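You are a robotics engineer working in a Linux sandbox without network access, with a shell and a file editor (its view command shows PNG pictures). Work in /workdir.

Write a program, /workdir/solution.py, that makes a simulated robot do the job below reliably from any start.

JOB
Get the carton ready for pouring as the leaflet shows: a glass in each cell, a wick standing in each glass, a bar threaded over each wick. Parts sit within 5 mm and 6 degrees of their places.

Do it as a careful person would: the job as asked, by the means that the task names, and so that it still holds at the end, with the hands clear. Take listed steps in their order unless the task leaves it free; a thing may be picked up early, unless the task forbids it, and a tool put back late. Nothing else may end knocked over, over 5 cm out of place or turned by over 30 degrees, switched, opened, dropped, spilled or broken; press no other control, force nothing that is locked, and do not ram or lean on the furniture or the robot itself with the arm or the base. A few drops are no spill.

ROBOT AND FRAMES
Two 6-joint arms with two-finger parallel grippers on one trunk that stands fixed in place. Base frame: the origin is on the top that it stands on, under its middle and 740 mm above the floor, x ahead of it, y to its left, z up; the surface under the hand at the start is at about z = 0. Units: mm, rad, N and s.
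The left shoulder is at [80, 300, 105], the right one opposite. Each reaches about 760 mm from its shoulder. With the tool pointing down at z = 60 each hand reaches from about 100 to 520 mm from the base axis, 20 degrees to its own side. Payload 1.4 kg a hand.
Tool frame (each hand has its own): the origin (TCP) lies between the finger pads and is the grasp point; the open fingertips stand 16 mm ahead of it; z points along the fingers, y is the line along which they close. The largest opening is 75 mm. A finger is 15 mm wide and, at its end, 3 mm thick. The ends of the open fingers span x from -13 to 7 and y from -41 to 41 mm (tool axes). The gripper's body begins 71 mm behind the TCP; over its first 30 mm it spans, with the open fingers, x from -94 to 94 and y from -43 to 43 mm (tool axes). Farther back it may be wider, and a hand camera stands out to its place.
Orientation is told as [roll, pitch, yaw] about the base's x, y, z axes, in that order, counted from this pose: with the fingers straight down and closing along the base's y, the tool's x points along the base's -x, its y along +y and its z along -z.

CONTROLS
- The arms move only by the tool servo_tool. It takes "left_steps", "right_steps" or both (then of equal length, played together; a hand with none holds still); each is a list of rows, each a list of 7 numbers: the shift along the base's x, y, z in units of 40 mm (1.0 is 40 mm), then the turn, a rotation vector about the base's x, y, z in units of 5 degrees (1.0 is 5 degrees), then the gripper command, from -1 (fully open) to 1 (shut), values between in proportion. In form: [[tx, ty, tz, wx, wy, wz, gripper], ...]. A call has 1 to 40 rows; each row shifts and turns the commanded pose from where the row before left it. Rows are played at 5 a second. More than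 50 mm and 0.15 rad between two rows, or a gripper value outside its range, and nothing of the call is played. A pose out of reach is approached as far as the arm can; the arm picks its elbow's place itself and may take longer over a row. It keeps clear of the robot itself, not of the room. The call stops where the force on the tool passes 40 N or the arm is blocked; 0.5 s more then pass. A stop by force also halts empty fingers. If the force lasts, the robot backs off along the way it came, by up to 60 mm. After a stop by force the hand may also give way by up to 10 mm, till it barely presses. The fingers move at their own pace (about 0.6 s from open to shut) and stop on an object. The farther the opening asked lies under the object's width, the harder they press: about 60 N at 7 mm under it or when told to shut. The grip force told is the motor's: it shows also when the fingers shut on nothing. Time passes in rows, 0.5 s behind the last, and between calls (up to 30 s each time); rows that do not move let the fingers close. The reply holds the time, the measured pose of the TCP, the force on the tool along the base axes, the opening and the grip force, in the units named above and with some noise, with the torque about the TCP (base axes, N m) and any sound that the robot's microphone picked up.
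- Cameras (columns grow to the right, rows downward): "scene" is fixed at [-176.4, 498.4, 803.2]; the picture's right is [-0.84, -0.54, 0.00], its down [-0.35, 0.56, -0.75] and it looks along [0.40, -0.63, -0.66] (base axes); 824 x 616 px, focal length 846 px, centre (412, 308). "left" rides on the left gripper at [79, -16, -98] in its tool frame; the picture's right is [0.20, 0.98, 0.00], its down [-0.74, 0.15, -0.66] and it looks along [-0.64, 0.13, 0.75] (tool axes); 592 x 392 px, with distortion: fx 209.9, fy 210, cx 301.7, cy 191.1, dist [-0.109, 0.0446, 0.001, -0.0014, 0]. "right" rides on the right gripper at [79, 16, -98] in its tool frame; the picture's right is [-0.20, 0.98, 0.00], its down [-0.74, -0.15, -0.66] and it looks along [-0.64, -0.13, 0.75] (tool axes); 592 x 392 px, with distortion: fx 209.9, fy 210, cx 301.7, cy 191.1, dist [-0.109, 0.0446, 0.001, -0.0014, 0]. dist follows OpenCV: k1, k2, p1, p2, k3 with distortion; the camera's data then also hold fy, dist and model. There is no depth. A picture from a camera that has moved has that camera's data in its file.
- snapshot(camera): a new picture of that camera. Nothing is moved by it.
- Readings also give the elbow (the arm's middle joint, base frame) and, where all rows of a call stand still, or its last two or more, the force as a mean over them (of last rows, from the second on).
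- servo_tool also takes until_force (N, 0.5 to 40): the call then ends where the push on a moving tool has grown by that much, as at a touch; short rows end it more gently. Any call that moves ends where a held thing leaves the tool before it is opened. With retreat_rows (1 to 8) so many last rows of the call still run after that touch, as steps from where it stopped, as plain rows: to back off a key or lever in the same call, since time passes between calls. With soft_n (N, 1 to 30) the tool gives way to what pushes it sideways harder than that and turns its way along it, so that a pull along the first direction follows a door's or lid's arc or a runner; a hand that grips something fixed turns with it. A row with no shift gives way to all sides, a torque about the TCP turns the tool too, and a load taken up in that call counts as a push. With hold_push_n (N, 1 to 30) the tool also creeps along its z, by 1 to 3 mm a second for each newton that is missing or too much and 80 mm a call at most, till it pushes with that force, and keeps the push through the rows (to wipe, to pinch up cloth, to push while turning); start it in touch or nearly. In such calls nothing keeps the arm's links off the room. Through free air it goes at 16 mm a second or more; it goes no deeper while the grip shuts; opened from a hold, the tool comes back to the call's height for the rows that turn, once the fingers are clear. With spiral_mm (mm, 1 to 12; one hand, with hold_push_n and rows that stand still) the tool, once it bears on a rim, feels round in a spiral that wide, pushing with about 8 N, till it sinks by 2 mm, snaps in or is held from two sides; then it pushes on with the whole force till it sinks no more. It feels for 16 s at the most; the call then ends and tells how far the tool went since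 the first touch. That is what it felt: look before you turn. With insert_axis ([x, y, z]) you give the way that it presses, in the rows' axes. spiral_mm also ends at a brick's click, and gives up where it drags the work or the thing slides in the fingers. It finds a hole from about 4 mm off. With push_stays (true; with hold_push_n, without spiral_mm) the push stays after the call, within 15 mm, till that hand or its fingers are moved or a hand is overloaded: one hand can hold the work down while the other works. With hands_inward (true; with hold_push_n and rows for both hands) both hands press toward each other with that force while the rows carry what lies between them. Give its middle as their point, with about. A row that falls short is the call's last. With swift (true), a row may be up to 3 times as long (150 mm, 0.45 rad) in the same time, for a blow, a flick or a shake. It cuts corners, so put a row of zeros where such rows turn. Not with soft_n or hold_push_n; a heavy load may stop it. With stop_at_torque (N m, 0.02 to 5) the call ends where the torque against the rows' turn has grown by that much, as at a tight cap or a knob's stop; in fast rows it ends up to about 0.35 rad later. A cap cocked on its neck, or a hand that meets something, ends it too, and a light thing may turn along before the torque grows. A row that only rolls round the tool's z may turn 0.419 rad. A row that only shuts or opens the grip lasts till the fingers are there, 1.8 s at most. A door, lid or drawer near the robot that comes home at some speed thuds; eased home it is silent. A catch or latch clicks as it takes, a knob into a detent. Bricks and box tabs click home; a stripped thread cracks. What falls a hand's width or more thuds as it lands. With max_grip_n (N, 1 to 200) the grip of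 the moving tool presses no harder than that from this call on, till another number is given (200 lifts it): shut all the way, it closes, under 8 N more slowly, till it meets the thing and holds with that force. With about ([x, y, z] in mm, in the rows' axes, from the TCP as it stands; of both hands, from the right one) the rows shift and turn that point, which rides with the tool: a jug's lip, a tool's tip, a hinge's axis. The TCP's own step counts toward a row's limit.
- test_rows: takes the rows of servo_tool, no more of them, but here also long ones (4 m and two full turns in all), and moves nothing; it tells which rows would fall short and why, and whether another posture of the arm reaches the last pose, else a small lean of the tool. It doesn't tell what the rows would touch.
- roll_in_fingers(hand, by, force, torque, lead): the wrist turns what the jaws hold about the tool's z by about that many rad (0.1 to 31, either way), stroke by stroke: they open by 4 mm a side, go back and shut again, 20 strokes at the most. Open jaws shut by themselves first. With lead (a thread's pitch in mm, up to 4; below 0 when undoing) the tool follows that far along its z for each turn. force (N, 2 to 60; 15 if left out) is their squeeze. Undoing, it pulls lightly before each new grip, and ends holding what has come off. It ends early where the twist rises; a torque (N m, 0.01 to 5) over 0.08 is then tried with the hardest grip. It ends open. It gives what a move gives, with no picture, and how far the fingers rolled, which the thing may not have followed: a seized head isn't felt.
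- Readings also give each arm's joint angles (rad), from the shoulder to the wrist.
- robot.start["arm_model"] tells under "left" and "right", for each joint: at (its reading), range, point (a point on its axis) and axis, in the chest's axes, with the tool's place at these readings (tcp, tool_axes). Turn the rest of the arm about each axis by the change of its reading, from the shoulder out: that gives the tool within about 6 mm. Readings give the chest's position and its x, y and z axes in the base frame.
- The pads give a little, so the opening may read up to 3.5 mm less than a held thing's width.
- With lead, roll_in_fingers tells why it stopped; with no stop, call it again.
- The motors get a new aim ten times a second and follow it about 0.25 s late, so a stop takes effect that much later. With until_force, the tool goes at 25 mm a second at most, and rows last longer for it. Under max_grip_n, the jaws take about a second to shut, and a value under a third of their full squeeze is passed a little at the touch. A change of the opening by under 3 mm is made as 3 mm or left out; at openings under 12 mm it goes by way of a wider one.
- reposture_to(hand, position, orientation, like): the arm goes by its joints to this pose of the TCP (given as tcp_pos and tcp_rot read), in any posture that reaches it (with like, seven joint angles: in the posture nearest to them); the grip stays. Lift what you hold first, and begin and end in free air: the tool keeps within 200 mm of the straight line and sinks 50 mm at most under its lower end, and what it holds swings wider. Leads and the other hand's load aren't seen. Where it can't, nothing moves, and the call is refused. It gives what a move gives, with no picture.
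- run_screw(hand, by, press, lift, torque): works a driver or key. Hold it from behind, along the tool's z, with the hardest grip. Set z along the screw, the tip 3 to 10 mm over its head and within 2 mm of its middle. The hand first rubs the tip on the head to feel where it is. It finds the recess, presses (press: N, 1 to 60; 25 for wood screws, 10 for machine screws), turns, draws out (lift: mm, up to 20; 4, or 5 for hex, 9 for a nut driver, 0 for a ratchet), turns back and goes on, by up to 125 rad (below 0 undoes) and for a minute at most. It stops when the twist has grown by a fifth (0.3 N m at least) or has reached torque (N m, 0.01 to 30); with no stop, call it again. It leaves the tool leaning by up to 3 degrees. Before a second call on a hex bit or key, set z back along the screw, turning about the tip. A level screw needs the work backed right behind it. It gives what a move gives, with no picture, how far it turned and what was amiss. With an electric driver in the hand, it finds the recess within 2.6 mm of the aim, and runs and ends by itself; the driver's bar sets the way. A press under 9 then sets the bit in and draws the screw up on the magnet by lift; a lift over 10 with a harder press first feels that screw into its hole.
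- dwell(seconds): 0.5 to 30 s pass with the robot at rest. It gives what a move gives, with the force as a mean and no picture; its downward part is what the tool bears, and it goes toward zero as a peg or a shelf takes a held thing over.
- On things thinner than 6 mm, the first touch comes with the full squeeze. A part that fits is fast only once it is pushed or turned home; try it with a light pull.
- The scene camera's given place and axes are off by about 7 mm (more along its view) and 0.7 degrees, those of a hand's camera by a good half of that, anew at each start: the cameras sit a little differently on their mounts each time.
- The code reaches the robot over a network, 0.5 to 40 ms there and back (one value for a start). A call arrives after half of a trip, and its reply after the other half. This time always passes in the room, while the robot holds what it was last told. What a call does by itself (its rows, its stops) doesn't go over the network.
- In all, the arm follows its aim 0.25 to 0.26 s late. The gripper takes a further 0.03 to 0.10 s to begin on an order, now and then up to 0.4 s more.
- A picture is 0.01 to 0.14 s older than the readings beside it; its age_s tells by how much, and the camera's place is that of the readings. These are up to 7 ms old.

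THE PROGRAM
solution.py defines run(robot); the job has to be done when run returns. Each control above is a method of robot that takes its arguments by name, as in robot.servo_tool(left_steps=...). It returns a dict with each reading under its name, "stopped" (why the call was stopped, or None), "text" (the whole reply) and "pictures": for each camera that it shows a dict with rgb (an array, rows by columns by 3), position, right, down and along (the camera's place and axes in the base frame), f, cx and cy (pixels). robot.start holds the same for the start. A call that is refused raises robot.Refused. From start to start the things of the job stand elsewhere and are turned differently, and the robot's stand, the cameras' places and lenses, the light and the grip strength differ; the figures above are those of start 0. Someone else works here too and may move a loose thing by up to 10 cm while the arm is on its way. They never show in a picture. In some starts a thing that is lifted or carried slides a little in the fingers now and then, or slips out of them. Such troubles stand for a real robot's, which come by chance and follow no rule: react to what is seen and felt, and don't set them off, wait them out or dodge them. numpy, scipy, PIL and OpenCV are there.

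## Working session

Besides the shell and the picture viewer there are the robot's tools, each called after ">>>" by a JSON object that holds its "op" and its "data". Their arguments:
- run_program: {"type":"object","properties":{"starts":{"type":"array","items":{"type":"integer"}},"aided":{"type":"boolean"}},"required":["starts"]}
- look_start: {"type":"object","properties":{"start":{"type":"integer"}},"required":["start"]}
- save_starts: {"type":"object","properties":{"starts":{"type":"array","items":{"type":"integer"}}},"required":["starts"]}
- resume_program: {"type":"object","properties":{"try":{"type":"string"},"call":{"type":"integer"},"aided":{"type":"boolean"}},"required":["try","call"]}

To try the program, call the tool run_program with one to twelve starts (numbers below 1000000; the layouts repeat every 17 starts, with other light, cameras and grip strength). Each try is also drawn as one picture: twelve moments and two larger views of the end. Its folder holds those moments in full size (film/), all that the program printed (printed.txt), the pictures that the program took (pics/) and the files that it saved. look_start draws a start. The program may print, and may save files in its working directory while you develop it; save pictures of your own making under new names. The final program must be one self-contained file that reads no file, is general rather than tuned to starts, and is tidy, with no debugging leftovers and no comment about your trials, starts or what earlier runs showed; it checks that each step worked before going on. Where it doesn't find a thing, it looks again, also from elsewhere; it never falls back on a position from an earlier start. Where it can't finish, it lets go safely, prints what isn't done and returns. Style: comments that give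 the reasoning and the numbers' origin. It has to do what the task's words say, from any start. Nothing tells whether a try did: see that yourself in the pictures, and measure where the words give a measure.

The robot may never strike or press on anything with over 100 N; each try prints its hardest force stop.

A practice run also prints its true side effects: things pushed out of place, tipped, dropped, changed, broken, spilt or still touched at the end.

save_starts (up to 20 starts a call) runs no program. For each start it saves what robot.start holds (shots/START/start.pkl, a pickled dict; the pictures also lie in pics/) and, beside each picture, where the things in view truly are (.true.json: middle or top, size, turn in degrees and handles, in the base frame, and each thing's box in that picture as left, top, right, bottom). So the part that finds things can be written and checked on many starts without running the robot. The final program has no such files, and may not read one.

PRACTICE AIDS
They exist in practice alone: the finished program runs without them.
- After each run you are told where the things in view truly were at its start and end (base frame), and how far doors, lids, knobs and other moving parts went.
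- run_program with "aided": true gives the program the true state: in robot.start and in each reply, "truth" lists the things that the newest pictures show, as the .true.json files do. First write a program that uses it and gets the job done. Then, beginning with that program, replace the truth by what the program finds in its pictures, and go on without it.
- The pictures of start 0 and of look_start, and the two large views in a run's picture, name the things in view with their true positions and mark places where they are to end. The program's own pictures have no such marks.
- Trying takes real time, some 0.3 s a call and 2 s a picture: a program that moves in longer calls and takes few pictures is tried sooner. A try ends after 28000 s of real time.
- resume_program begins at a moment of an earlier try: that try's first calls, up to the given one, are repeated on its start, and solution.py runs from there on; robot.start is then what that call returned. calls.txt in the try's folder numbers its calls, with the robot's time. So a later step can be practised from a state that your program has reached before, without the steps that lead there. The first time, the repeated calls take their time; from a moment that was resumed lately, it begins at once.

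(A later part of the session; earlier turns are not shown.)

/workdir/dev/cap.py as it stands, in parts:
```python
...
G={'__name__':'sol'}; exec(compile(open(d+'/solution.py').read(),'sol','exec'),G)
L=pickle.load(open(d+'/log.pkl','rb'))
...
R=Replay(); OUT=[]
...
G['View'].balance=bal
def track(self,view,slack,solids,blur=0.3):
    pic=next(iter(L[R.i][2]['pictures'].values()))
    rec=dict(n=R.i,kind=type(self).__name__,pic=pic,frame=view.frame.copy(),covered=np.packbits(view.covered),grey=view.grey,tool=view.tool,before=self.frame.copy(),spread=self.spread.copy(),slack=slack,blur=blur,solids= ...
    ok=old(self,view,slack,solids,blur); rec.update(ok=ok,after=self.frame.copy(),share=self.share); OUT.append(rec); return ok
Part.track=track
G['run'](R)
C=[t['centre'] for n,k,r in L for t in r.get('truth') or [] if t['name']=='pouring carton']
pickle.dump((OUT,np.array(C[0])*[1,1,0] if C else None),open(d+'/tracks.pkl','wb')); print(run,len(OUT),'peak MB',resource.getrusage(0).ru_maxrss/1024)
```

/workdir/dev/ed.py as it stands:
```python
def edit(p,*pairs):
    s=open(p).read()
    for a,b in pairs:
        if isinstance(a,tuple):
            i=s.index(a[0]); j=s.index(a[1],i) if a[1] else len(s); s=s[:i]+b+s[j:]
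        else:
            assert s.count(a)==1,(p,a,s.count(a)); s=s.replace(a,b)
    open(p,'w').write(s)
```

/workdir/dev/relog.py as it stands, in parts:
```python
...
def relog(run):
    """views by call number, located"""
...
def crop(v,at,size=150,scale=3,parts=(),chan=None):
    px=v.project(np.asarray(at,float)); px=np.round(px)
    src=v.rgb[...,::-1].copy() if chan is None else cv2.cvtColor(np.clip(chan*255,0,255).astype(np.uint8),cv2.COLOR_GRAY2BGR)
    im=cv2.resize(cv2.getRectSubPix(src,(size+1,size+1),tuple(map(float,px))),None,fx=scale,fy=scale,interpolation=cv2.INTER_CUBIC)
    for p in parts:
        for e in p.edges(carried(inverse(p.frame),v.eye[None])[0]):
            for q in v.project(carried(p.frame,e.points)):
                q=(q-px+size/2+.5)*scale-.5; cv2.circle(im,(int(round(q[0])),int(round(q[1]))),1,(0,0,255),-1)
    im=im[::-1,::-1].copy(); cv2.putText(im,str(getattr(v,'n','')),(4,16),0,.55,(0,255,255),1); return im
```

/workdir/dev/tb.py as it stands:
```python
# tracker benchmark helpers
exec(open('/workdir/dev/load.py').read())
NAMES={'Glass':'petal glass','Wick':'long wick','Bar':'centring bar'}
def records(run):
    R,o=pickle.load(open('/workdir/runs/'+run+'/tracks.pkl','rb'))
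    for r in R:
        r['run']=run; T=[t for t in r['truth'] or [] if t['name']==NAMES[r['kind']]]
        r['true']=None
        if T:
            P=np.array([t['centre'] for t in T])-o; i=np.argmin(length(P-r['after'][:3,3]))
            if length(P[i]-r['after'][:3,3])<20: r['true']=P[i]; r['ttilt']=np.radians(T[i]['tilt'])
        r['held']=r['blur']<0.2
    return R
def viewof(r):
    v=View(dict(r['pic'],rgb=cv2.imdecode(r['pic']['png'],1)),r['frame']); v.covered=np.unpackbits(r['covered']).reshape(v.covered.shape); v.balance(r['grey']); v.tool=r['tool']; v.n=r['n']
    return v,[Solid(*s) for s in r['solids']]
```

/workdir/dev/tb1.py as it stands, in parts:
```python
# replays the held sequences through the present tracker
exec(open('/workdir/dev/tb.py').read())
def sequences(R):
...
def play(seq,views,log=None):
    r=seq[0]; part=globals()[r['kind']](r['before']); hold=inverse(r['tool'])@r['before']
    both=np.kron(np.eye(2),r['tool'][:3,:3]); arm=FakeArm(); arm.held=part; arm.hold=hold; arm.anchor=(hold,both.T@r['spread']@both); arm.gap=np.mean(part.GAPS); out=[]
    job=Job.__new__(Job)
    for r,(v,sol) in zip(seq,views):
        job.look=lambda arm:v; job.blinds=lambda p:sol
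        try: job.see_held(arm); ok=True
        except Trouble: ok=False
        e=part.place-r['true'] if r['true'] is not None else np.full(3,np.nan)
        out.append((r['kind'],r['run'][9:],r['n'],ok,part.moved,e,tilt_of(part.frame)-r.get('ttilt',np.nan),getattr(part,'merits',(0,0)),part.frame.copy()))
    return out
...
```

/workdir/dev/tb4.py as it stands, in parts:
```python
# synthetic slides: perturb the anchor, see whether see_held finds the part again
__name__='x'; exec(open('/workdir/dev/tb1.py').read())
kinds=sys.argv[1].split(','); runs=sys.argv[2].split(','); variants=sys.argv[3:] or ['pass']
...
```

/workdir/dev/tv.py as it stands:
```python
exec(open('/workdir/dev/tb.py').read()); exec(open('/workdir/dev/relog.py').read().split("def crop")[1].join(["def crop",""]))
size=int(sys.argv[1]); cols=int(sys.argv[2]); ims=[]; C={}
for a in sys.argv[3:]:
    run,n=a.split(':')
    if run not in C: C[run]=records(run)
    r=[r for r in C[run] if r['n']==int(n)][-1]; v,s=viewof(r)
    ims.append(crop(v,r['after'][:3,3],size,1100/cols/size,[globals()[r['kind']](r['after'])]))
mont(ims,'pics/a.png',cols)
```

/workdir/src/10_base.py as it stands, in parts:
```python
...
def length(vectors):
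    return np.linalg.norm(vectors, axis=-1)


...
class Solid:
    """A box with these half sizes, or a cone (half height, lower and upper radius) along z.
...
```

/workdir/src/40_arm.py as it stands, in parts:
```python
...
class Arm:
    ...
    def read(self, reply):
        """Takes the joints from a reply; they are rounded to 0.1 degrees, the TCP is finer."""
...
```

>>> {"op": "run_program", "data": {"starts": [3,11,12,13,14,16], "aided": true}}

```text
start 3: the program ran to its end; ended at 1044 s after 767 calls; force stops 0; side effects: none; picture: runs/014_start3/film.png
truly, at the start (base frame, mm): petal glass middle [258.0, 211.0, 21.0], turned 172.0 degrees; long wick middle [275.0, -415.0, 59.0], turned -90.0 degrees; centring bar middle [275.0, -515.0, 28.0], turned -90.0 degrees; petal glass middle [266.0, -89.0, 43.0], turned 87.0 degrees; long wick middle [335.0, -415.0, 59.0], turned -90.0 degrees; centring bar middle [335.0, -515.0, 28.0], turned -90.0 degrees; petal glass middle [496.0, 122.0, 43.0], turned 104.0 degrees; long wick middle [395.0, -415.0, 59.0], turned -90.0 degrees; centring bar middle [395.0, -515.0, 28.0], turned -90.0 degrees; petal glass middle [364.0, -10.0, 43.0], turned -58.0 degrees; long wick middle [455.0, -415.0, 59.0], turned -90.0 degrees; centring bar middle [455.0, -515.0, 28.0], turned -90.0 degrees; pouring carton middle [365.0, -220.0, 30.0], turned -90.0 degrees; dark grey work board middle [365.0, -220.0, 14.0], turned -90.0 degrees
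truly, at the end (base frame, mm): petal glass middle [365.0, -189.0, 46.0], turned 134.0 degrees; long wick middle [365.0, -250.0, 69.0], turned -70.0 degrees; centring bar middle [364.0, -250.0, 79.0], turned 0.0 degrees; petal glass middle [365.0, -312.0, 46.0], turned -45.0 degrees; long wick middle [364.0, -313.0, 69.0], turned -75.0 degrees; centring bar middle [365.0, -313.0, 79.0], turned 0.0 degrees; petal glass middle [366.0, -126.0, 46.0], turned 91.0 degrees; long wick middle [366.0, -189.0, 69.0], turned -57.0 degrees; centring bar middle [365.0, -189.0, 79.0], turned 0.0 degrees; petal glass middle [365.0, -250.0, 46.0], turned 90.0 degrees; long wick middle [366.0, -126.0, 69.0], turned -39.0 degrees; centring bar middle [366.0, -125.0, 79.0], turned 0.0 degrees; pouring carton middle [364.0, -219.0, 30.0], turned -90.0 degrees; dark grey work board middle [365.0, -220.0, 14.0], turned -90.0 degrees; wicking leaflet middle [637.0, -199.0, 133.0], turned -90.0 degrees
Trouble: the glass has slid too far to go there
Trouble: the glass is not where it should be
calls 768 pictures 366 clock 1043.7 cpu 128

start 11: the program ran to its end; ended at 505 s after 277 calls; force stops 0; side effects: none; picture: runs/014_start11/film.png
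truly, at the start (base frame, mm): petal glass middle [160.0, 45.0, 43.0], turned -34.0 degrees; long wick middle [225.0, -415.0, 59.0], turned -90.0 degrees; centring bar middle [225.0, -515.0, 28.0], turned -90.0 degrees; petal glass middle [189.0, -94.0, 43.0], turned 32.0 degrees; long wick middle [285.0, -415.0, 59.0], turned -90.0 degrees; centring bar middle [285.0, -515.0, 28.0], turned -90.0 degrees; petal glass middle [535.0, 40.0, 21.0], turned -93.0 degrees; long wick middle [345.0, -415.0, 59.0], turned -90.0 degrees; centring bar middle [345.0, -515.0, 28.0], turned -90.0 degrees; petal glass middle [395.0, -328.0, 43.0], turned -142.0 degrees; long wick middle [405.0, -415.0, 59.0], turned -90.0 degrees; centring bar middle [405.0, -515.0, 28.0], turned -90.0 degrees; pouring carton middle [315.0, -220.0, 30.0], turned -90.0 degrees; dark grey work board middle [315.0, -220.0, 14.0], turned -90.0 degrees
truly, at the end (base frame, mm): petal glass middle [315.0, -250.0, 46.0], turned -45.0 degrees; long wick middle [225.0, -415.0, 59.0], turned -90.0 degrees; centring bar middle [225.0, -515.0, 28.0], turned -90.0 degrees; petal glass middle [315.0, -127.0, 46.0], turned 46.0 degrees; long wick middle [285.0, -415.0, 59.0], turned -90.0 degrees; centring bar middle [285.0, -515.0, 28.0], turned -90.0 degrees; petal glass middle [535.0, 40.0, 21.0], turned -93.0 degrees; long wick middle [345.0, -415.0, 59.0], turned -90.0 degrees; centring bar middle [345.0, -515.0, 28.0], turned -90.0 degrees; petal glass middle [315.0, -189.0, 46.0], turned -45.0 degrees; long wick middle [405.0, -415.0, 59.0], turned -90.0 degrees; centring bar middle [405.0, -515.0, 28.0], turned -90.0 degrees; pouring carton middle [315.0, -220.0, 30.0], turned -90.0 degrees; dark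 grey work board middle [315.0, -220.0, 14.0], turned -90.0 degrees; wicking leaflet middle [593.0, -238.0, 133.0], turned -90.0 degrees
calls 278 pictures 136 clock 504.6 cpu 69

start 12: the program ran to its end; ended at 859 s after 634 calls; force stops 0; side effects: none; picture: runs/014_start12/film.png
truly, at the start (base frame, mm): petal glass middle [226.0, 187.0, 43.0], turned 150.0 degrees; long wick middle [275.0, -315.0, 59.0], turned -90.0 degrees; centring bar middle [275.0, -415.0, 28.0], turned -90.0 degrees; petal glass middle [266.0, -92.0, 43.0], turned 178.0 degrees; long wick middle [335.0, -315.0, 59.0], turned -90.0 degrees; centring bar middle [335.0, -415.0, 28.0], turned -90.0 degrees; petal glass middle [503.0, 184.0, 43.0], turned -166.0 degrees; long wick middle [395.0, -315.0, 59.0], turned -90.0 degrees; centring bar middle [395.0, -415.0, 28.0], turned -90.0 degrees; petal glass middle [444.0, -164.0, 43.0], turned 33.0 degrees; long wick middle [455.0, -315.0, 59.0], turned -90.0 degrees; centring bar middle [455.0, -415.0, 28.0], turned -90.0 degrees; pouring carton middle [365.0, -120.0, 30.0], turned -90.0 degrees; dark grey work board middle [365.0, -120.0, 14.0], turned -90.0 degrees; wicking leaflet middle [638.0, -129.0, 133.0], turned -90.0 degrees
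truly, at the end (base frame, mm): petal glass middle [365.0, -27.0, 46.0], turned 90.0 degrees; long wick middle [365.0, -213.0, 69.0], turned -61.0 degrees; centring bar middle [365.0, -213.0, 79.0], turned 0.0 degrees; petal glass middle [364.0, -213.0, 46.0], turned -45.0 degrees; long wick middle [366.0, -151.0, 69.0], turned -68.0 degrees; centring bar middle [365.0, -152.0, 79.0], turned -1.0 degrees; petal glass middle [365.0, -89.0, 46.0], turned 135.0 degrees; long wick middle [365.0, -89.0, 69.0], turned -43.0 degrees; centring bar middle [365.0, -89.0, 79.0], turned 0.0 degrees; petal glass middle [365.0, -151.0, 46.0], turned 135.0 degrees; long wick middle [365.0, -27.0, 69.0], turned -54.0 degrees; centring bar middle [365.0, -27.0, 79.0], turned 1.0 degrees; pouring carton middle [365.0, -120.0, 30.0], turned -90.0 degrees; dark grey work board middle [365.0, -120.0, 14.0], turned -90.0 degrees; wicking leaflet middle [638.0, -129.0, 133.0], turned -90.0 degrees
Trouble: the glass is not where it should be
calls 635 pictures 309 clock 858.7 cpu 115

start 13: the program ran to its end; ended at 792 s after 602 calls; force stops 0; side effects: none; picture: runs/014_start13/film.png
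truly, at the start (base frame, mm): petal glass middle [152.0, 5.0, 21.0], turned 150.0 degrees; long wick middle [275.0, -315.0, 59.0], turned -90.0 degrees; centring bar middle [275.0, -415.0, 28.0], turned -90.0 degrees; petal glass middle [249.0, -79.0, 43.0], turned 163.0 degrees; long wick middle [335.0, -315.0, 59.0], turned -90.0 degrees; centring bar middle [335.0, -415.0, 28.0], turned -90.0 degrees; petal glass middle [449.0, 180.0, 43.0], turned -109.0 degrees; long wick middle [395.0, -315.0, 59.0], turned -90.0 degrees; centring bar middle [395.0, -415.0, 28.0], turned -90.0 degrees; petal glass middle [466.0, 17.0, 43.0], turned 151.0 degrees; long wick middle [455.0, -315.0, 59.0], turned -90.0 degrees; centring bar middle [455.0, -415.0, 28.0], turned -90.0 degrees; pouring carton middle [365.0, -120.0, 30.0], turned -90.0 degrees; dark grey work board middle [365.0, -120.0, 14.0], turned -90.0 degrees; wicking leaflet middle [640.0, -138.0, 133.0], turned -89.0 degrees
truly, at the end (base frame, mm): petal glass middle [366.0, -90.0, 46.0], turned 0.0 degrees; long wick middle [365.0, -213.0, 69.0], turned -68.0 degrees; centring bar middle [365.0, -213.0, 79.0], turned 0.0 degrees; petal glass middle [366.0, -212.0, 46.0], turned 134.0 degrees; long wick middle [366.0, -151.0, 69.0], turned -65.0 degrees; centring bar middle [367.0, -151.0, 79.0], turned 0.0 degrees; petal glass middle [366.0, -151.0, 46.0], turned -136.0 degrees; long wick middle [365.0, -89.0, 69.0], turned -55.0 degrees; centring bar middle [365.0, -89.0, 79.0], turned 0.0 degrees; petal glass middle [366.0, -26.0, 46.0], turned 135.0 degrees; centring bar middle [366.0, -27.0, 79.0], turned 0.0 degrees; pouring carton middle [365.0, -120.0, 30.0], turned -90.0 degrees; dark grey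 work board middle [365.0, -120.0, 14.0], turned -90.0 degrees; wicking leaflet middle [640.0, -138.0, 133.0], turned -89.0 degrees
calls 603 pictures 304 clock 792.4 cpu 114

start 14: the program ran to its end; ended at 933 s after 687 calls; force stops 0; side effects: none; picture: runs/014_start14/film.png
truly, at the start (base frame, mm): petal glass middle [201.0, 35.0, 43.0], turned 103.0 degrees; long wick middle [225.0, -415.0, 59.0], turned -90.0 degrees; centring bar middle [225.0, -515.0, 28.0], turned -90.0 degrees; petal glass middle [198.0, -114.0, 43.0], turned -67.0 degrees; long wick middle [285.0, -415.0, 59.0], turned -90.0 degrees; centring bar middle [285.0, -515.0, 28.0], turned -90.0 degrees; petal glass middle [339.0, 228.0, 21.0], turned -6.0 degrees; long wick middle [345.0, -415.0, 59.0], turned -90.0 degrees; centring bar middle [345.0, -515.0, 28.0], turned -90.0 degrees; petal glass middle [399.0, -27.0, 43.0], turned 101.0 degrees; long wick middle [405.0, -415.0, 59.0], turned -90.0 degrees; centring bar middle [405.0, -515.0, 28.0], turned -90.0 degrees; pouring carton middle [315.0, -220.0, 30.0], turned -90.0 degrees; dark grey work board middle [315.0, -220.0, 14.0], turned -90.0 degrees; wicking leaflet middle [585.0, -220.0, 133.0], turned -90.0 degrees
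truly, at the end (base frame, mm): petal glass middle [315.0, -189.0, 46.0], turned 135.0 degrees; long wick middle [316.0, -313.0, 69.0], turned -70.0 degrees; centring bar middle [315.0, -313.0, 79.0], turned 0.0 degrees; petal glass middle [315.0, -128.0, 46.0], turned 1.0 degrees; long wick middle [314.0, -250.0, 69.0], turned -54.0 degrees; centring bar middle [315.0, -251.0, 79.0], turned 0.0 degrees; petal glass middle [315.0, -313.0, 46.0], turned -179.0 degrees; long wick middle [315.0, -189.0, 69.0], turned -57.0 degrees; centring bar middle [315.0, -189.0, 79.0], turned 0.0 degrees; petal glass middle [315.0, -251.0, 46.0], turned -134.0 degrees; long wick middle [314.0, -128.0, 69.0], turned -42.0 degrees; centring bar middle [315.0, -128.0, 79.0], turned 0.0 degrees; pouring carton middle [315.0, -220.0, 30.0], turned -90.0 degrees; dark grey work board middle [315.0, -220.0, 14.0], turned -90.0 degrees; wicking leaflet middle [585.0, -220.0, 133.0], turned -90.0 degrees
Trouble: the glass is not where it should be
calls 688 pictures 331 clock 932.9 cpu 131

start 16: the program ran to its end; ended at 913 s after 654 calls; force stops 0; side effects: none; picture: runs/014_start16/film.png
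truly, at the start (base frame, mm): petal glass middle [133.0, 18.0, 21.0], turned -90.0 degrees; long wick middle [275.0, -315.0, 59.0], turned -90.0 degrees; centring bar middle [275.0, -415.0, 28.0], turned -90.0 degrees; petal glass middle [284.0, 40.0, 43.0], turned -130.0 degrees; long wick middle [335.0, -315.0, 59.0], turned -90.0 degrees; centring bar middle [335.0, -415.0, 28.0], turned -90.0 degrees; petal glass middle [373.0, 229.0, 43.0], turned 62.0 degrees; long wick middle [395.0, -315.0, 59.0], turned -90.0 degrees; centring bar middle [395.0, -415.0, 28.0], turned -90.0 degrees; petal glass middle [471.0, -168.0, 43.0], turned -106.0 degrees; long wick middle [455.0, -315.0, 59.0], turned -90.0 degrees; centring bar middle [455.0, -415.0, 28.0], turned -90.0 degrees; pouring carton middle [365.0, -120.0, 30.0], turned -90.0 degrees; dark grey work board middle [365.0, -120.0, 14.0], turned -90.0 degrees; wicking leaflet middle [635.0, -120.0, 133.0], turned -90.0 degrees
truly, at the end (base frame, mm): petal glass middle [364.0, -152.0, 46.0], turned 134.0 degrees; long wick middle [365.0, -213.0, 69.0], turned -73.0 degrees; centring bar middle [366.0, -212.0, 79.0], turned 0.0 degrees; petal glass middle [366.0, -213.0, 46.0], turned -46.0 degrees; long wick middle [365.0, -153.0, 69.0], turned -74.0 degrees; centring bar middle [365.0, -153.0, 79.0], turned -1.0 degrees; petal glass middle [365.0, -27.0, 46.0], turned -135.0 degrees; long wick middle [365.0, -90.0, 69.0], turned -54.0 degrees; centring bar middle [365.0, -90.0, 79.0], turned 0.0 degrees; petal glass middle [365.0, -91.0, 46.0], turned 0.0 degrees; long wick middle [365.0, -28.0, 69.0], turned -57.0 degrees; centring bar middle [365.0, -28.0, 79.0], turned 0.0 degrees; pouring carton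 middle [365.0, -120.0, 30.0], turned -90.0 degrees; dark grey work board middle [365.0, -120.0, 14.0], turned -90.0 degrees; wicking leaflet middle [635.0, -120.0, 133.0], turned -90.0 degrees
Trouble: the glass is not where it should be
calls 655 pictures 327 clock 913.4 cpu 143
```

```bash
cd /workdir; sort -k2 -n /tmp/mem.log | tail -2; grep -v "^    #\|settle" runs/014_start11/trace.txt | cut -c1-250; for s in 3 12 13 14 16; do echo == $s; grep -v "^    #\|settle\|^wick\|^bar\|^Stock\|^Found \[('[wb]" runs/014_start$s/trace.txt | cut -c1-230;  grep "MOVED\|LOST" runs/014_start$s/trace.txt | cut -c1-170; grep -c "^wick \[\|^bar \[" runs/014_start$s/trace.txt; done
```

```text
02:08:41 2586 0.65
02:09:11 2705 0.59
Found [('glass', [-125.7, 125.9, 42.9], 0.0, 0.72), ('glass', [79.7, -108.0, 43.1], 0.0, 0.63), ('glass', [-155.0, 265.1, 42.9], 0.0, 0.53)]
Found [('wick', [29.7, -195.1, 58.9], 0.0, 0.74), ('wick', [89.7, -195.3, 59.0], 0.0, 0.73), ('wick', [-30.2, -195.1, 59.0], 0.0, 0.7), ('wick', [-90.2, -195.2, 59.0], 0.01, 0.68)]
Found [('bar', [-30.1, -295.0, 27.8], 0.0, 0.75), ('bar', [-90.0, -294.9, 27.8], 0.0, 0.72), ('bar', [29.9, -295.0, 27.9], 0.0, 0.7), ('bar', [89.8, -295.1, 28.1], 0.0, 0.68)]
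glass [-125.7  125.9   42.9] right 3.1 fault inf
glass to [ 0. 93. 46.] cost 3.4
glass [  79.7 -108.    43.1] right 3.1 fault inf
glass to [ 0. 31. 46.] cost 2.5
glass [-155.   265.1   42.9] right 3.2 fault inf
glass to [  0. -31.  46.] cost 3.5
Found []
Found []
Found []
Found []
calls 278 pictures 136 clock 504.6 cpu 69
== 3
Found [('glass', [-99.1, 131.2, 43.0], 0.0, 0.86), ('glass', [-0.9, 210.2, 43.0], 0.0, 0.84), ('glass', [131.1, 342.1, 43.1], 0.0, 0.51), ('glass', [-107.1, 430.6, 21.6], 1.47, 0.29)]
glass [-99.1 131.2  43. ] right 3.2 fault inf
glass to [  0. -93.  46.] cost 3.3
glass [ -0.9 210.2  43. ] right 3.4 fault inf
glass to [  0. -31.  46.] cost 3.7
glass [-107.1  430.6   21.6] left 8.3 fault inf
glass to [ 0. 31. 46.] cost 5.2
Trouble: the glass has slid too far to go there
glass to [-105.  180.   43.] cost 2.0
Trouble: the glass is not where it should be
Found []
Found []
Found []
Found []
glass [131.1 342.1  43.1] left 7.0 fault inf
glass to [ 0. 93. 46.] cost 7.3
Found [('glass', [-114.7, 160.7, 34.5], 1.47, 0.35)]
glass [-114.7  160.7   34.5] right 4.1 fault inf
glass to [-105.  210.   43.] cost 1.5
glass [-104.1  209.3   43. ] right 3.2 fault inf
glass to [ 0. 31. 46.] cost 2.9
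calls 768 pictures 366 clock 1043.7 cpu 128
    #124 glass LOST 0.22 (0.21 0.27) at [-5.  37.  90.6] moved [0. 0. 0.] tilt 4 yaw -89 err [ 0.   0.  -1.4] true tilt 3 yaw -45
    #124 glass MOVED 0.65 (0.21 0.43) at [-4.9 54.3 90.7] moved [ 0.1 17.2  0.1] tilt 18 yaw -88 err [ 0.1 17.3 -1.3] true tilt 3 yaw -45
    #148 glass MOVED 0.59 (0.23 0.43) at [-103.5  178.8   52.6] moved [-0.9  2.4  2.6] tilt 2 yaw -44 err [-9.5 12.8  5.6] true tilt 20 yaw -1
    #157 glass MOVED 0.55 (0.25 0.40) at [-99.3 174.4  52. ] moved [-0.2  0.7  0.9] tilt 6 yaw -44 err [-8.3 10.4  5. ] true tilt 27 yaw -1
    #169 glass MOVED 0.50 (0.18 0.36) at [-94.3 167.9  52.6] moved [-0.6  1.5  3. ] tilt 6 yaw -45 err [-6.3  8.9  6.6] true tilt 37 yaw 0
    #200 glass LOST 0.31 (0.22 0.30) at [-101.2  173.1   43.9] moved [0. 0. 0.] tilt 1 yaw -45 err [-3.2  5.1  0.9] true tilt 54 yaw 5
    #200 glass MOVED 0.51 (0.22 0.36) at [-104.8  177.6   48.1] moved [-3.6  4.5  4.2] tilt 10 yaw -38 err [-6.8  9.6  5.1] true tilt 54 yaw 5
    #211 glass LOST 0.33 (0.21 0.31) at [-105.8  180.    41.5] moved [0. 0. 0.] tilt 1 yaw -45 err [-5.8  7.   1.5] true tilt 67 yaw 0
    #211 glass MOVED 0.48 (0.21 0.31) at [-107.2  180.1   41.1] moved [-1.5  0.1 -0.4] tilt 5 yaw -42 err [-7.2  7.1  1.1] true tilt 67 yaw 0
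    #220 glass MOVED 0.46 (0.20 0.31) at [-111.5  184.9   46. ] moved [-1.3  2.3  3.1] tilt 1 yaw -43 err [-6.5  7.9  6. ] true tilt 71 yaw 4
    #229 glass MOVED 0.50 (0.20 0.36) at [-105.7  183.3   45.6] moved [0.4 1.  2.1] tilt 2 yaw -46 err [-6.7 10.3  7.6] true tilt 72 yaw 3
    #235 glass LOST 0.07 (0.05 0.10) at [-105.7  183.5   43. ] moved [0. 0. 0.] tilt 0 yaw -47 err [ 9.3 23.5  9. ] true tilt 84 yaw 21
    #318 glass MOVED 0.63 (0.37 0.55) at [-3.9 97.4 49.1] moved [-1.4  2.6  2.2] tilt 8 yaw 2 err [-0.9  0.4  0.1] true tilt 9 yaw 92
8
== 12
Found [('glass', [-99.4, 28.3, 43.0], 0.0, 0.81), ('glass', [-138.8, 306.9, 43.1], 0.0, 0.65), ('glass', [137.7, 303.9, 43.0], 0.0, 0.53), ('glass', [79.0, -44.2, 43.1], 0.0, 0.45)]
glass [-99.4  28.3  43. ] right 3.2 fault inf
Trouble: the glass is not where it should be
Found [('glass', [-95.6, -57.5, 42.9], 0.0, 0.89)]
Found []
Found []
glass [-95.6 -57.5  42.9] right 3.2 fault inf
glass to [  0. -93.  46.] cost 3.6
glass [ 79.  -44.2  43.1] right 3.6 fault inf
glass to [  0. -31.  46.] cost 3.5
glass [-138.8  306.9   43.1] left 4.8 fault inf
glass to [ 0. 93. 46.] cost 5.0
glass [137.7 303.9  43. ] left 5.7 fault inf
glass to [ 0. 31. 46.] cost 6.1
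Found []
calls 635 pictures 309 clock 858.7 cpu 115
    #36 glass LOST 0.00 (0.00 0.03) at [-99.4  28.3  43. ] moved [0. 0. 0.] tilt 0 yaw -2 err [-4.4 86.3 -0. ] true tilt 0 yaw 171
    #132 glass MOVED 0.85 (0.65 0.76) at [ 79.1 -44.2  43. ] moved [ 0.2 -0.1 -0. ] tilt 0 yaw 34 err [ 0.1 -0.2  0. ] true tilt 0 yaw 34
8
== 13
Found [('glass', [-116.1, 41.1, 43.1], 0.0, 0.87), ('glass', [83.6, 299.9, 43.0], 0.0, 0.71), ('glass', [101.6, 136.6, 43.0], 0.0, 0.39), ('glass', [-211.3, 125.6, 21.6], 1.46, 0.32)]
glass [-116.1   41.1   43.1] right 3.2 fault inf
glass to [  0. -93.  46.] cost 3.1
glass [-211.3  125.6   21.6] left 5.1 fault inf
glass to [-105.    90.    34.5] cost 1.8
glass [-108.8   87.4   34.6] left 5.0 fault inf
glass to [ 0. 31. 46.] cost 3.9
glass [101.6 136.6  43. ] left 4.8 fault inf
glass to [ 0. 93. 46.] cost 3.7
glass [ 83.6 299.9  43. ] left 8.2 fault inf
glass to [  0. -31.  46.] cost 10.3
Found []
calls 603 pictures 304 clock 792.4 cpu 114
    #81 glass MOVED 0.92 (0.61 0.77) at [-210.6  124.4   21.5] moved [ 0.7 -1.  -0. ] tilt 83 yaw 148 err [ 2.4 -0.6  0.5] true tilt 83 yaw 150
    #106 glass MOVED 0.81 (0.32 0.55) at [-108.8   87.4   34.6] moved [-4.2 -2.2  0.1] tilt 84 yaw 49 err [ 0.2 -1.6  0.6] true tilt 84 yaw 48
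8
== 14
Found [('glass', [-116.9, 105.9, 43.0], 0.0, 0.87), ('glass', [-113.9, 254.9, 43.2], 0.0, 0.81), ('glass', [83.9, 192.8, 43.1], 0.0, 0.62), ('glass', [24.4, 446.8, 21.7], 1.46, 0.38)]
glass [-116.9  105.9   43. ] right 3.1 fault inf
glass to [ 0. 93. 46.] cost 3.5
glass [-113.9  254.9   43.2] right 3.2 fault inf
glass to [ 0. 31. 46.] cost 2.9
glass [ 83.9 192.8  43.1] right 3.4 fault inf
glass to [  0. -31.  46.] cost 2.3
glass [ 24.4 446.8  21.7] left 4.8 fault inf
glass to [-105.  210.   43.] cost 2.9
glass [-103.9  206.7   43.1] right 3.1 fault inf
Trouble: the glass is not where it should be
Found [('glass', [-102.4, 199.5, 34.6], 1.46, 0.45)]
glass [-102.4  199.5   34.6] right 3.9 fault inf
glass to [-70. 210.  43.] cost 1.5
glass [-69.7 209.5  43. ] right 3.2 fault inf
glass to [  0. -93.  46.] cost 2.5
calls 688 pictures 331 clock 932.9 cpu 131
    #181 glass MOVED 0.56 (0.27 0.43) at [-106.3  215.7   45.2] moved [-1.7  5.2  2.2] tilt 3 yaw -64 err [-3.3  5.7  1.2] true tilt 1 yaw -156
    #187 glass MOVED 0.53 (0.23 0.41) at [-106.3  214.3   48.3] moved [-1.6  4.3  2.2] tilt 5 yaw -62 err [-4.3  9.3  4.3] true tilt 3 yaw -157
    #196 glass MOVED 0.53 (0.16 0.38) at [-103.8  211.3   53.3] moved [-2.1  6.5  3.3] tilt 5 yaw -64 err [-4.8 13.3  7.3] true tilt 12 yaw -159
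    #205 glass MOVED 0.56 (0.21 0.41) at [-101.8  204.9   55.4] moved [-2.   6.5  2.6] tilt 9 yaw -65 err [-4.8 13.9  8.4] true tilt 25 yaw -161
    #208 glass MOVED 0.56 (0.36 0.47) at [-95.5 191.   48.6] moved [ 1.6 -1.3 -1.6] tilt 15 yaw -68 err [-1.5  7.   2.6] true tilt 38 yaw -161
    #218 glass MOVED 0.62 (0.33 0.53) at [-105.2  213.6   45.5] moved [-0.8  3.1  1. ] tilt 12 yaw -66 err [-1.2  7.6  3.5] true tilt 57 yaw -158
    #227 glass MOVED 0.69 (0.33 0.55) at [-108.6  213.    46.6] moved [-1.5 -0.5  1.1] tilt 3 yaw -62 err [-2.6  5.   3.6] true tilt 73 yaw -158
    #241 glass MOVED 0.44 (0.11 0.31) at [-103.9  206.7   43.1] moved [ 1.  -1.7  0.1] tilt 5 yaw -33 err [-0.9  7.7  9.1] true tilt 84 yaw -161
    #245 glass LOST 0.06 (0.04 0.09) at [-103.9  206.7   43.1] moved [0. 0. 0.] tilt 5 yaw -33 err [-0.9  7.7  9.1] true tilt 84 yaw -161
8
== 16
Found [('glass', [-81.2, 160.0, 43.1], 0.0, 0.92), ('glass', [8.1, 349.0, 43.1], 0.0, 0.67), ('glass', [106.3, -48.2, 43.0], 0.0, 0.4), ('glass', [-230.5, 138.1, 21.6], 1.46, 0.39)]
glass [-230.5  138.1   21.6] left 8.4 fault inf
Trouble: the glass is not where it should be
Found [('glass', [-230.3, 137.4, 21.6], 1.46, 0.4)]
Found []
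Found []
glass [-230.3  137.4   21.6] left 8.6 fault inf
glass to [-105.    30.    34.5] cost 4.1
glass [-104.1   29.8   34.5] right 5.8 fault inf
glass to [  0. -31.  46.] cost 3.3
glass [-81.5 159.7  43.1] right 3.4 fault inf
glass to [  0. -93.  46.] cost 3.4
glass [106.3 -48.2  43. ] right 3.6 fault inf
glass to [ 0. 31. 46.] cost 3.1
glass [  8.1 349.   43.1] left 4.3 fault inf
glass to [ 0. 93. 46.] cost 4.2
Found []
calls 655 pictures 327 clock 913.4 cpu 143
    #37 glass LOST 0.33 (0.21 0.28) at [-230.5  138.1   21.6] moved [0. 0. 0.] tilt 84 yaw -123 err [1.5 0.1 0.6] true tilt 84 yaw -90
    #139 glass MOVED 0.72 (0.28 0.51) at [-101.8   31.1   34.8] moved [2.1 1.2 0.1] tilt 84 yaw -104 err [3.2 2.1 0.8] true tilt 84 yaw -79
    #540 bar MOVED 0.84 (0.48 0.71) at [ -3.6 -34.  127.5] moved [ 0.1 -0.1 -2.5] tilt 9 yaw 179 err [-0.6 -0.   0.5] true tilt 9 yaw -1
    #626 bar MOVED 0.91 (0.59 0.80) at [ -0.4  91.5 109.1] moved [-0.  -0.2 -2. ] tilt 4 yaw 180 err [-0.4  0.5  0.1] true tilt 4 yaw 0
8
```

```bash
cd /workdir; export OMP_NUM_THREADS=1; python3 - <<'E'
exec(open('dev/ed.py').read())
edit('dev/cap.py',(("def track(self","Part.track=track"),'''def track(self,views,slack,solids,blur=0.3):
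    n0=R.i-len(views)+1
    vs=[dict(pic=next(iter(L[n0+i][2]['pictures'].values())),frame=v.frame.copy(),covered=np.packbits(v.covered),grey=v.grey) for i,v in enumerate(views)]
    rec=dict(vs[0],others=vs[1:],n=n0,kind=type(self).__name__,tool=views[0].tool,before=self.frame.copy(),spread=self.spread.copy(),slack=slack,blur=blur,solids=[(s.frame,s.size,s.cone,s.wall) for s in solids],truth=sum((L[n0+i][2].get('truth') or [] for i in range(len(views))),[]),located=views[0].located)
    ok=old(self,views,slack,solids,blur); rec.update(ok=ok,after=self.frame.copy(),share=self.share); OUT.append(rec); return ok
SEEKS=[]; oldseek=G['Room'].seek
def seek(self,views,low,high):
    SEEKS.append(dict(n=R.i,low=low,high=high,leaflet=(self.leaflet.frame,self.leaflet.size),known=[(type(p).__name__,p.frame.copy()) for p in self.parts],truth=sum((L[v.n][2].get('truth') or [] for v in views),[]),
        views=[dict(pic=next(iter(L[v.n][2]['pictures'].values())),frame=v.frame.copy(),covered=np.packbits(v.covered),grey=v.grey,tool=v.tool,n=v.n) for v in views]))
    oldseek(self,views,low,high)
G['Room'].seek=seek
oldsnap=G['Arm'].snapshot
def snap(self): v=oldsnap(self); v.n=R.i; return v
G['Arm'].snapshot=snap
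'''),("pickle.dump((OUT,","pickle.dump(SEEKS,open(d+'/seeks.pkl','wb'))\npickle.dump((OUT,"))
edit('dev/tb.py',("            if length(P[i]-r['after'][:3,3])<20: r['true']=P[i];","            if length(P[i]-r['after'][:3,3])<30: r['true']=P[i]; r['tyaw']=np.radians(T[i]['yaw']);"),
("    return v,[Solid(*s) for s in r['solids']]","    v.others=[viewof(dict(o,tool=None,n=r['n']+1))[0] for o in r.get('others',[])]\n    return v,[Solid(*s) for s in r.get('solids',[])]"))
edit('dev/tb1.py',("job.look=lambda arm:v;","job.look=lambda arm:v; job.overview=lambda arm:(v.others+[v])[0];"))
edit('dev/tv.py',("    ims.append(crop(v,r['after'][:3,3],size,1100/cols/size,[globals()[r['kind']](r['after'])]))","""    for w in [v]+v.others*bool(os.environ.get('S')):
        z=size if w is v else size//2
        ims.append(crop(w,r['after'][:3,3],z,1100/cols/z,[globals()[r['kind']](r['after'])]*(not os.environ.get('N'))))"""))
edit('dev/relog.py',("    im=im[::-1,::-1].copy();","    im=im[::-1,::-1].copy() if v.focal[0]<500 else im;"))
E
(for s in 3 11 12; do python3 dev/cap.py 014_start$s; done > /tmp/a 2>&1 & for s in 13 14 16; do python3 dev/cap.py 014_start$s; done 2>&1; wait; cat /tmp/a) | grep -v "Trouble\|^calls"; grep "#1[12][0-9] " runs/014_start3/trace.txt | cut -c1-170; grep "#1[5-8][0-9] " runs/014_start14/trace.txt | cut -c1-170
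```

```text
014_start13 156 peak MB 674.47265625
014_start14 178 peak MB 610.44921875
014_start16 158 peak MB 699.94140625
014_start3 182 peak MB 710.66796875
014_start11 34 peak MB 536.58203125
014_start12 147 peak MB 678.4765625
    #111 glass ok 0.51 (0.36 0.40) at [-107.1  430.7   21.6] moved [-0.   0.1  0. ] tilt 84 yaw 146 err [-0.1 -0.3  0.6] true tilt 84 yaw 172
    #113 glass ok 0.46 (0.39 0.40) at [-107.1  430.7   21.6] moved [-0.  0.  0.] tilt 84 yaw 146 err [-0.1 -0.3  0.6] true tilt 84 yaw 172
    #116 glass ok 0.42 (0.36 0.38) at [-107.   430.7   21.6] moved [0.1 0.  0. ] tilt 84 yaw 146 err [-0.  -0.3  0.6] true tilt 84 yaw 172
    #121 glass ok 0.39 (0.40 0.42) at [-108.2  432.7   41.6] moved [0.6 0.  0.1] tilt 86 yaw 138 err [ 0.8 -0.3  0.6] true tilt 86 yaw 174
    #124 glass LOST 0.22 (0.21 0.27) at [-5.  37.  90.6] moved [0. 0. 0.] tilt 4 yaw -89 err [ 0.   0.  -1.4] true tilt 3 yaw -45
    #124 glass MOVED 0.65 (0.21 0.43) at [-4.9 54.3 90.7] moved [ 0.1 17.2  0.1] tilt 18 yaw -88 err [ 0.1 17.3 -1.3] true tilt 3 yaw -45
    #127 glass ok 0.62 (0.44 0.49) at [-4.8 55.3 90.3] moved [-0.   1.  -0.4] tilt 18 yaw -88 err [ 0.2 18.3 -0.7] true tilt 3 yaw -45
    #129 glass ok 0.62 (0.42 0.49) at [-5.  55.  90.3] moved [-0.2  0.6 -0.3] tilt 19 yaw -88 err [ 0.  18.  -0.7] true tilt 3 yaw -45
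    #151 glass ok 0.67 (0.52 0.52) at [ 24.2 446.6  21.6] moved [-0.1 -0.  -0. ] tilt 84 yaw 72 err [ 0.2 -1.4  0.6] true tilt 84 yaw -6
    #156 glass ok 0.74 (0.52 0.55) at [ 20.9 447.   40. ] moved [-1.2 -0.2  0. ] tilt 84 yaw 39 err [-0.1 -1.   0. ] true tilt 85 yaw -9
    #159 glass ok 0.57 (0.41 0.45) at [-107.3  217.5   63.6] moved [ 0.9  0.6 -0.3] tilt 3 yaw -64 err [-0.3  1.5 -0.4] true tilt 2 yaw -154
    #161 glass ok 0.59 (0.41 0.46) at [-107.3  217.5   63.6] moved [ 0.9  0.6 -0.3] tilt 3 yaw -64 err [-0.3  1.5 -0.4] true tilt 2 yaw -154
    #166 glass ok 0.57 (0.39 0.45) at [-106.8  211.6   59.5] moved [ 0.6  0.4 -0.2] tilt 3 yaw -65 err [-0.8  0.6 -0.5] true tilt 2 yaw -155
    #168 glass ok 0.59 (0.39 0.45) at [-106.8  211.5   59.4] moved [ 0.6  0.4 -0.3] tilt 3 yaw -65 err [-0.8  0.5 -0.6] true tilt 2 yaw -155
    #175 glass ok 0.43 (0.35 0.41) at [-105.5  209.3   46.9] moved [0.3 0.2 0.2] tilt 1 yaw -65 err [-1.5  0.3 -0.1] true tilt 1 yaw -156
    #178 glass ok 0.53 (0.38 0.45) at [-103.4  210.3   46.7] moved [0.9 0.4 0.6] tilt 2 yaw -65 err [-0.4  1.3  0.7] true tilt 1 yaw -156
    #181 glass MOVED 0.56 (0.27 0.43) at [-106.3  215.7   45.2] moved [-1.7  5.2  2.2] tilt 3 yaw -64 err [-3.3  5.7  1.2] true tilt 1 yaw -156
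    #183 glass ok 0.53 (0.44 0.45) at [-106.5  216.    45.2] moved [-0.2  0.3  0. ] tilt 3 yaw -64 err [-3.5  6.   1.2] true tilt 1 yaw -156
    #187 glass MOVED 0.53 (0.23 0.41) at [-106.3  214.3   48.3] moved [-1.6  4.3  2.2] tilt 5 yaw -62 err [-4.3  9.3  4.3] true tilt 3 yaw -157
```

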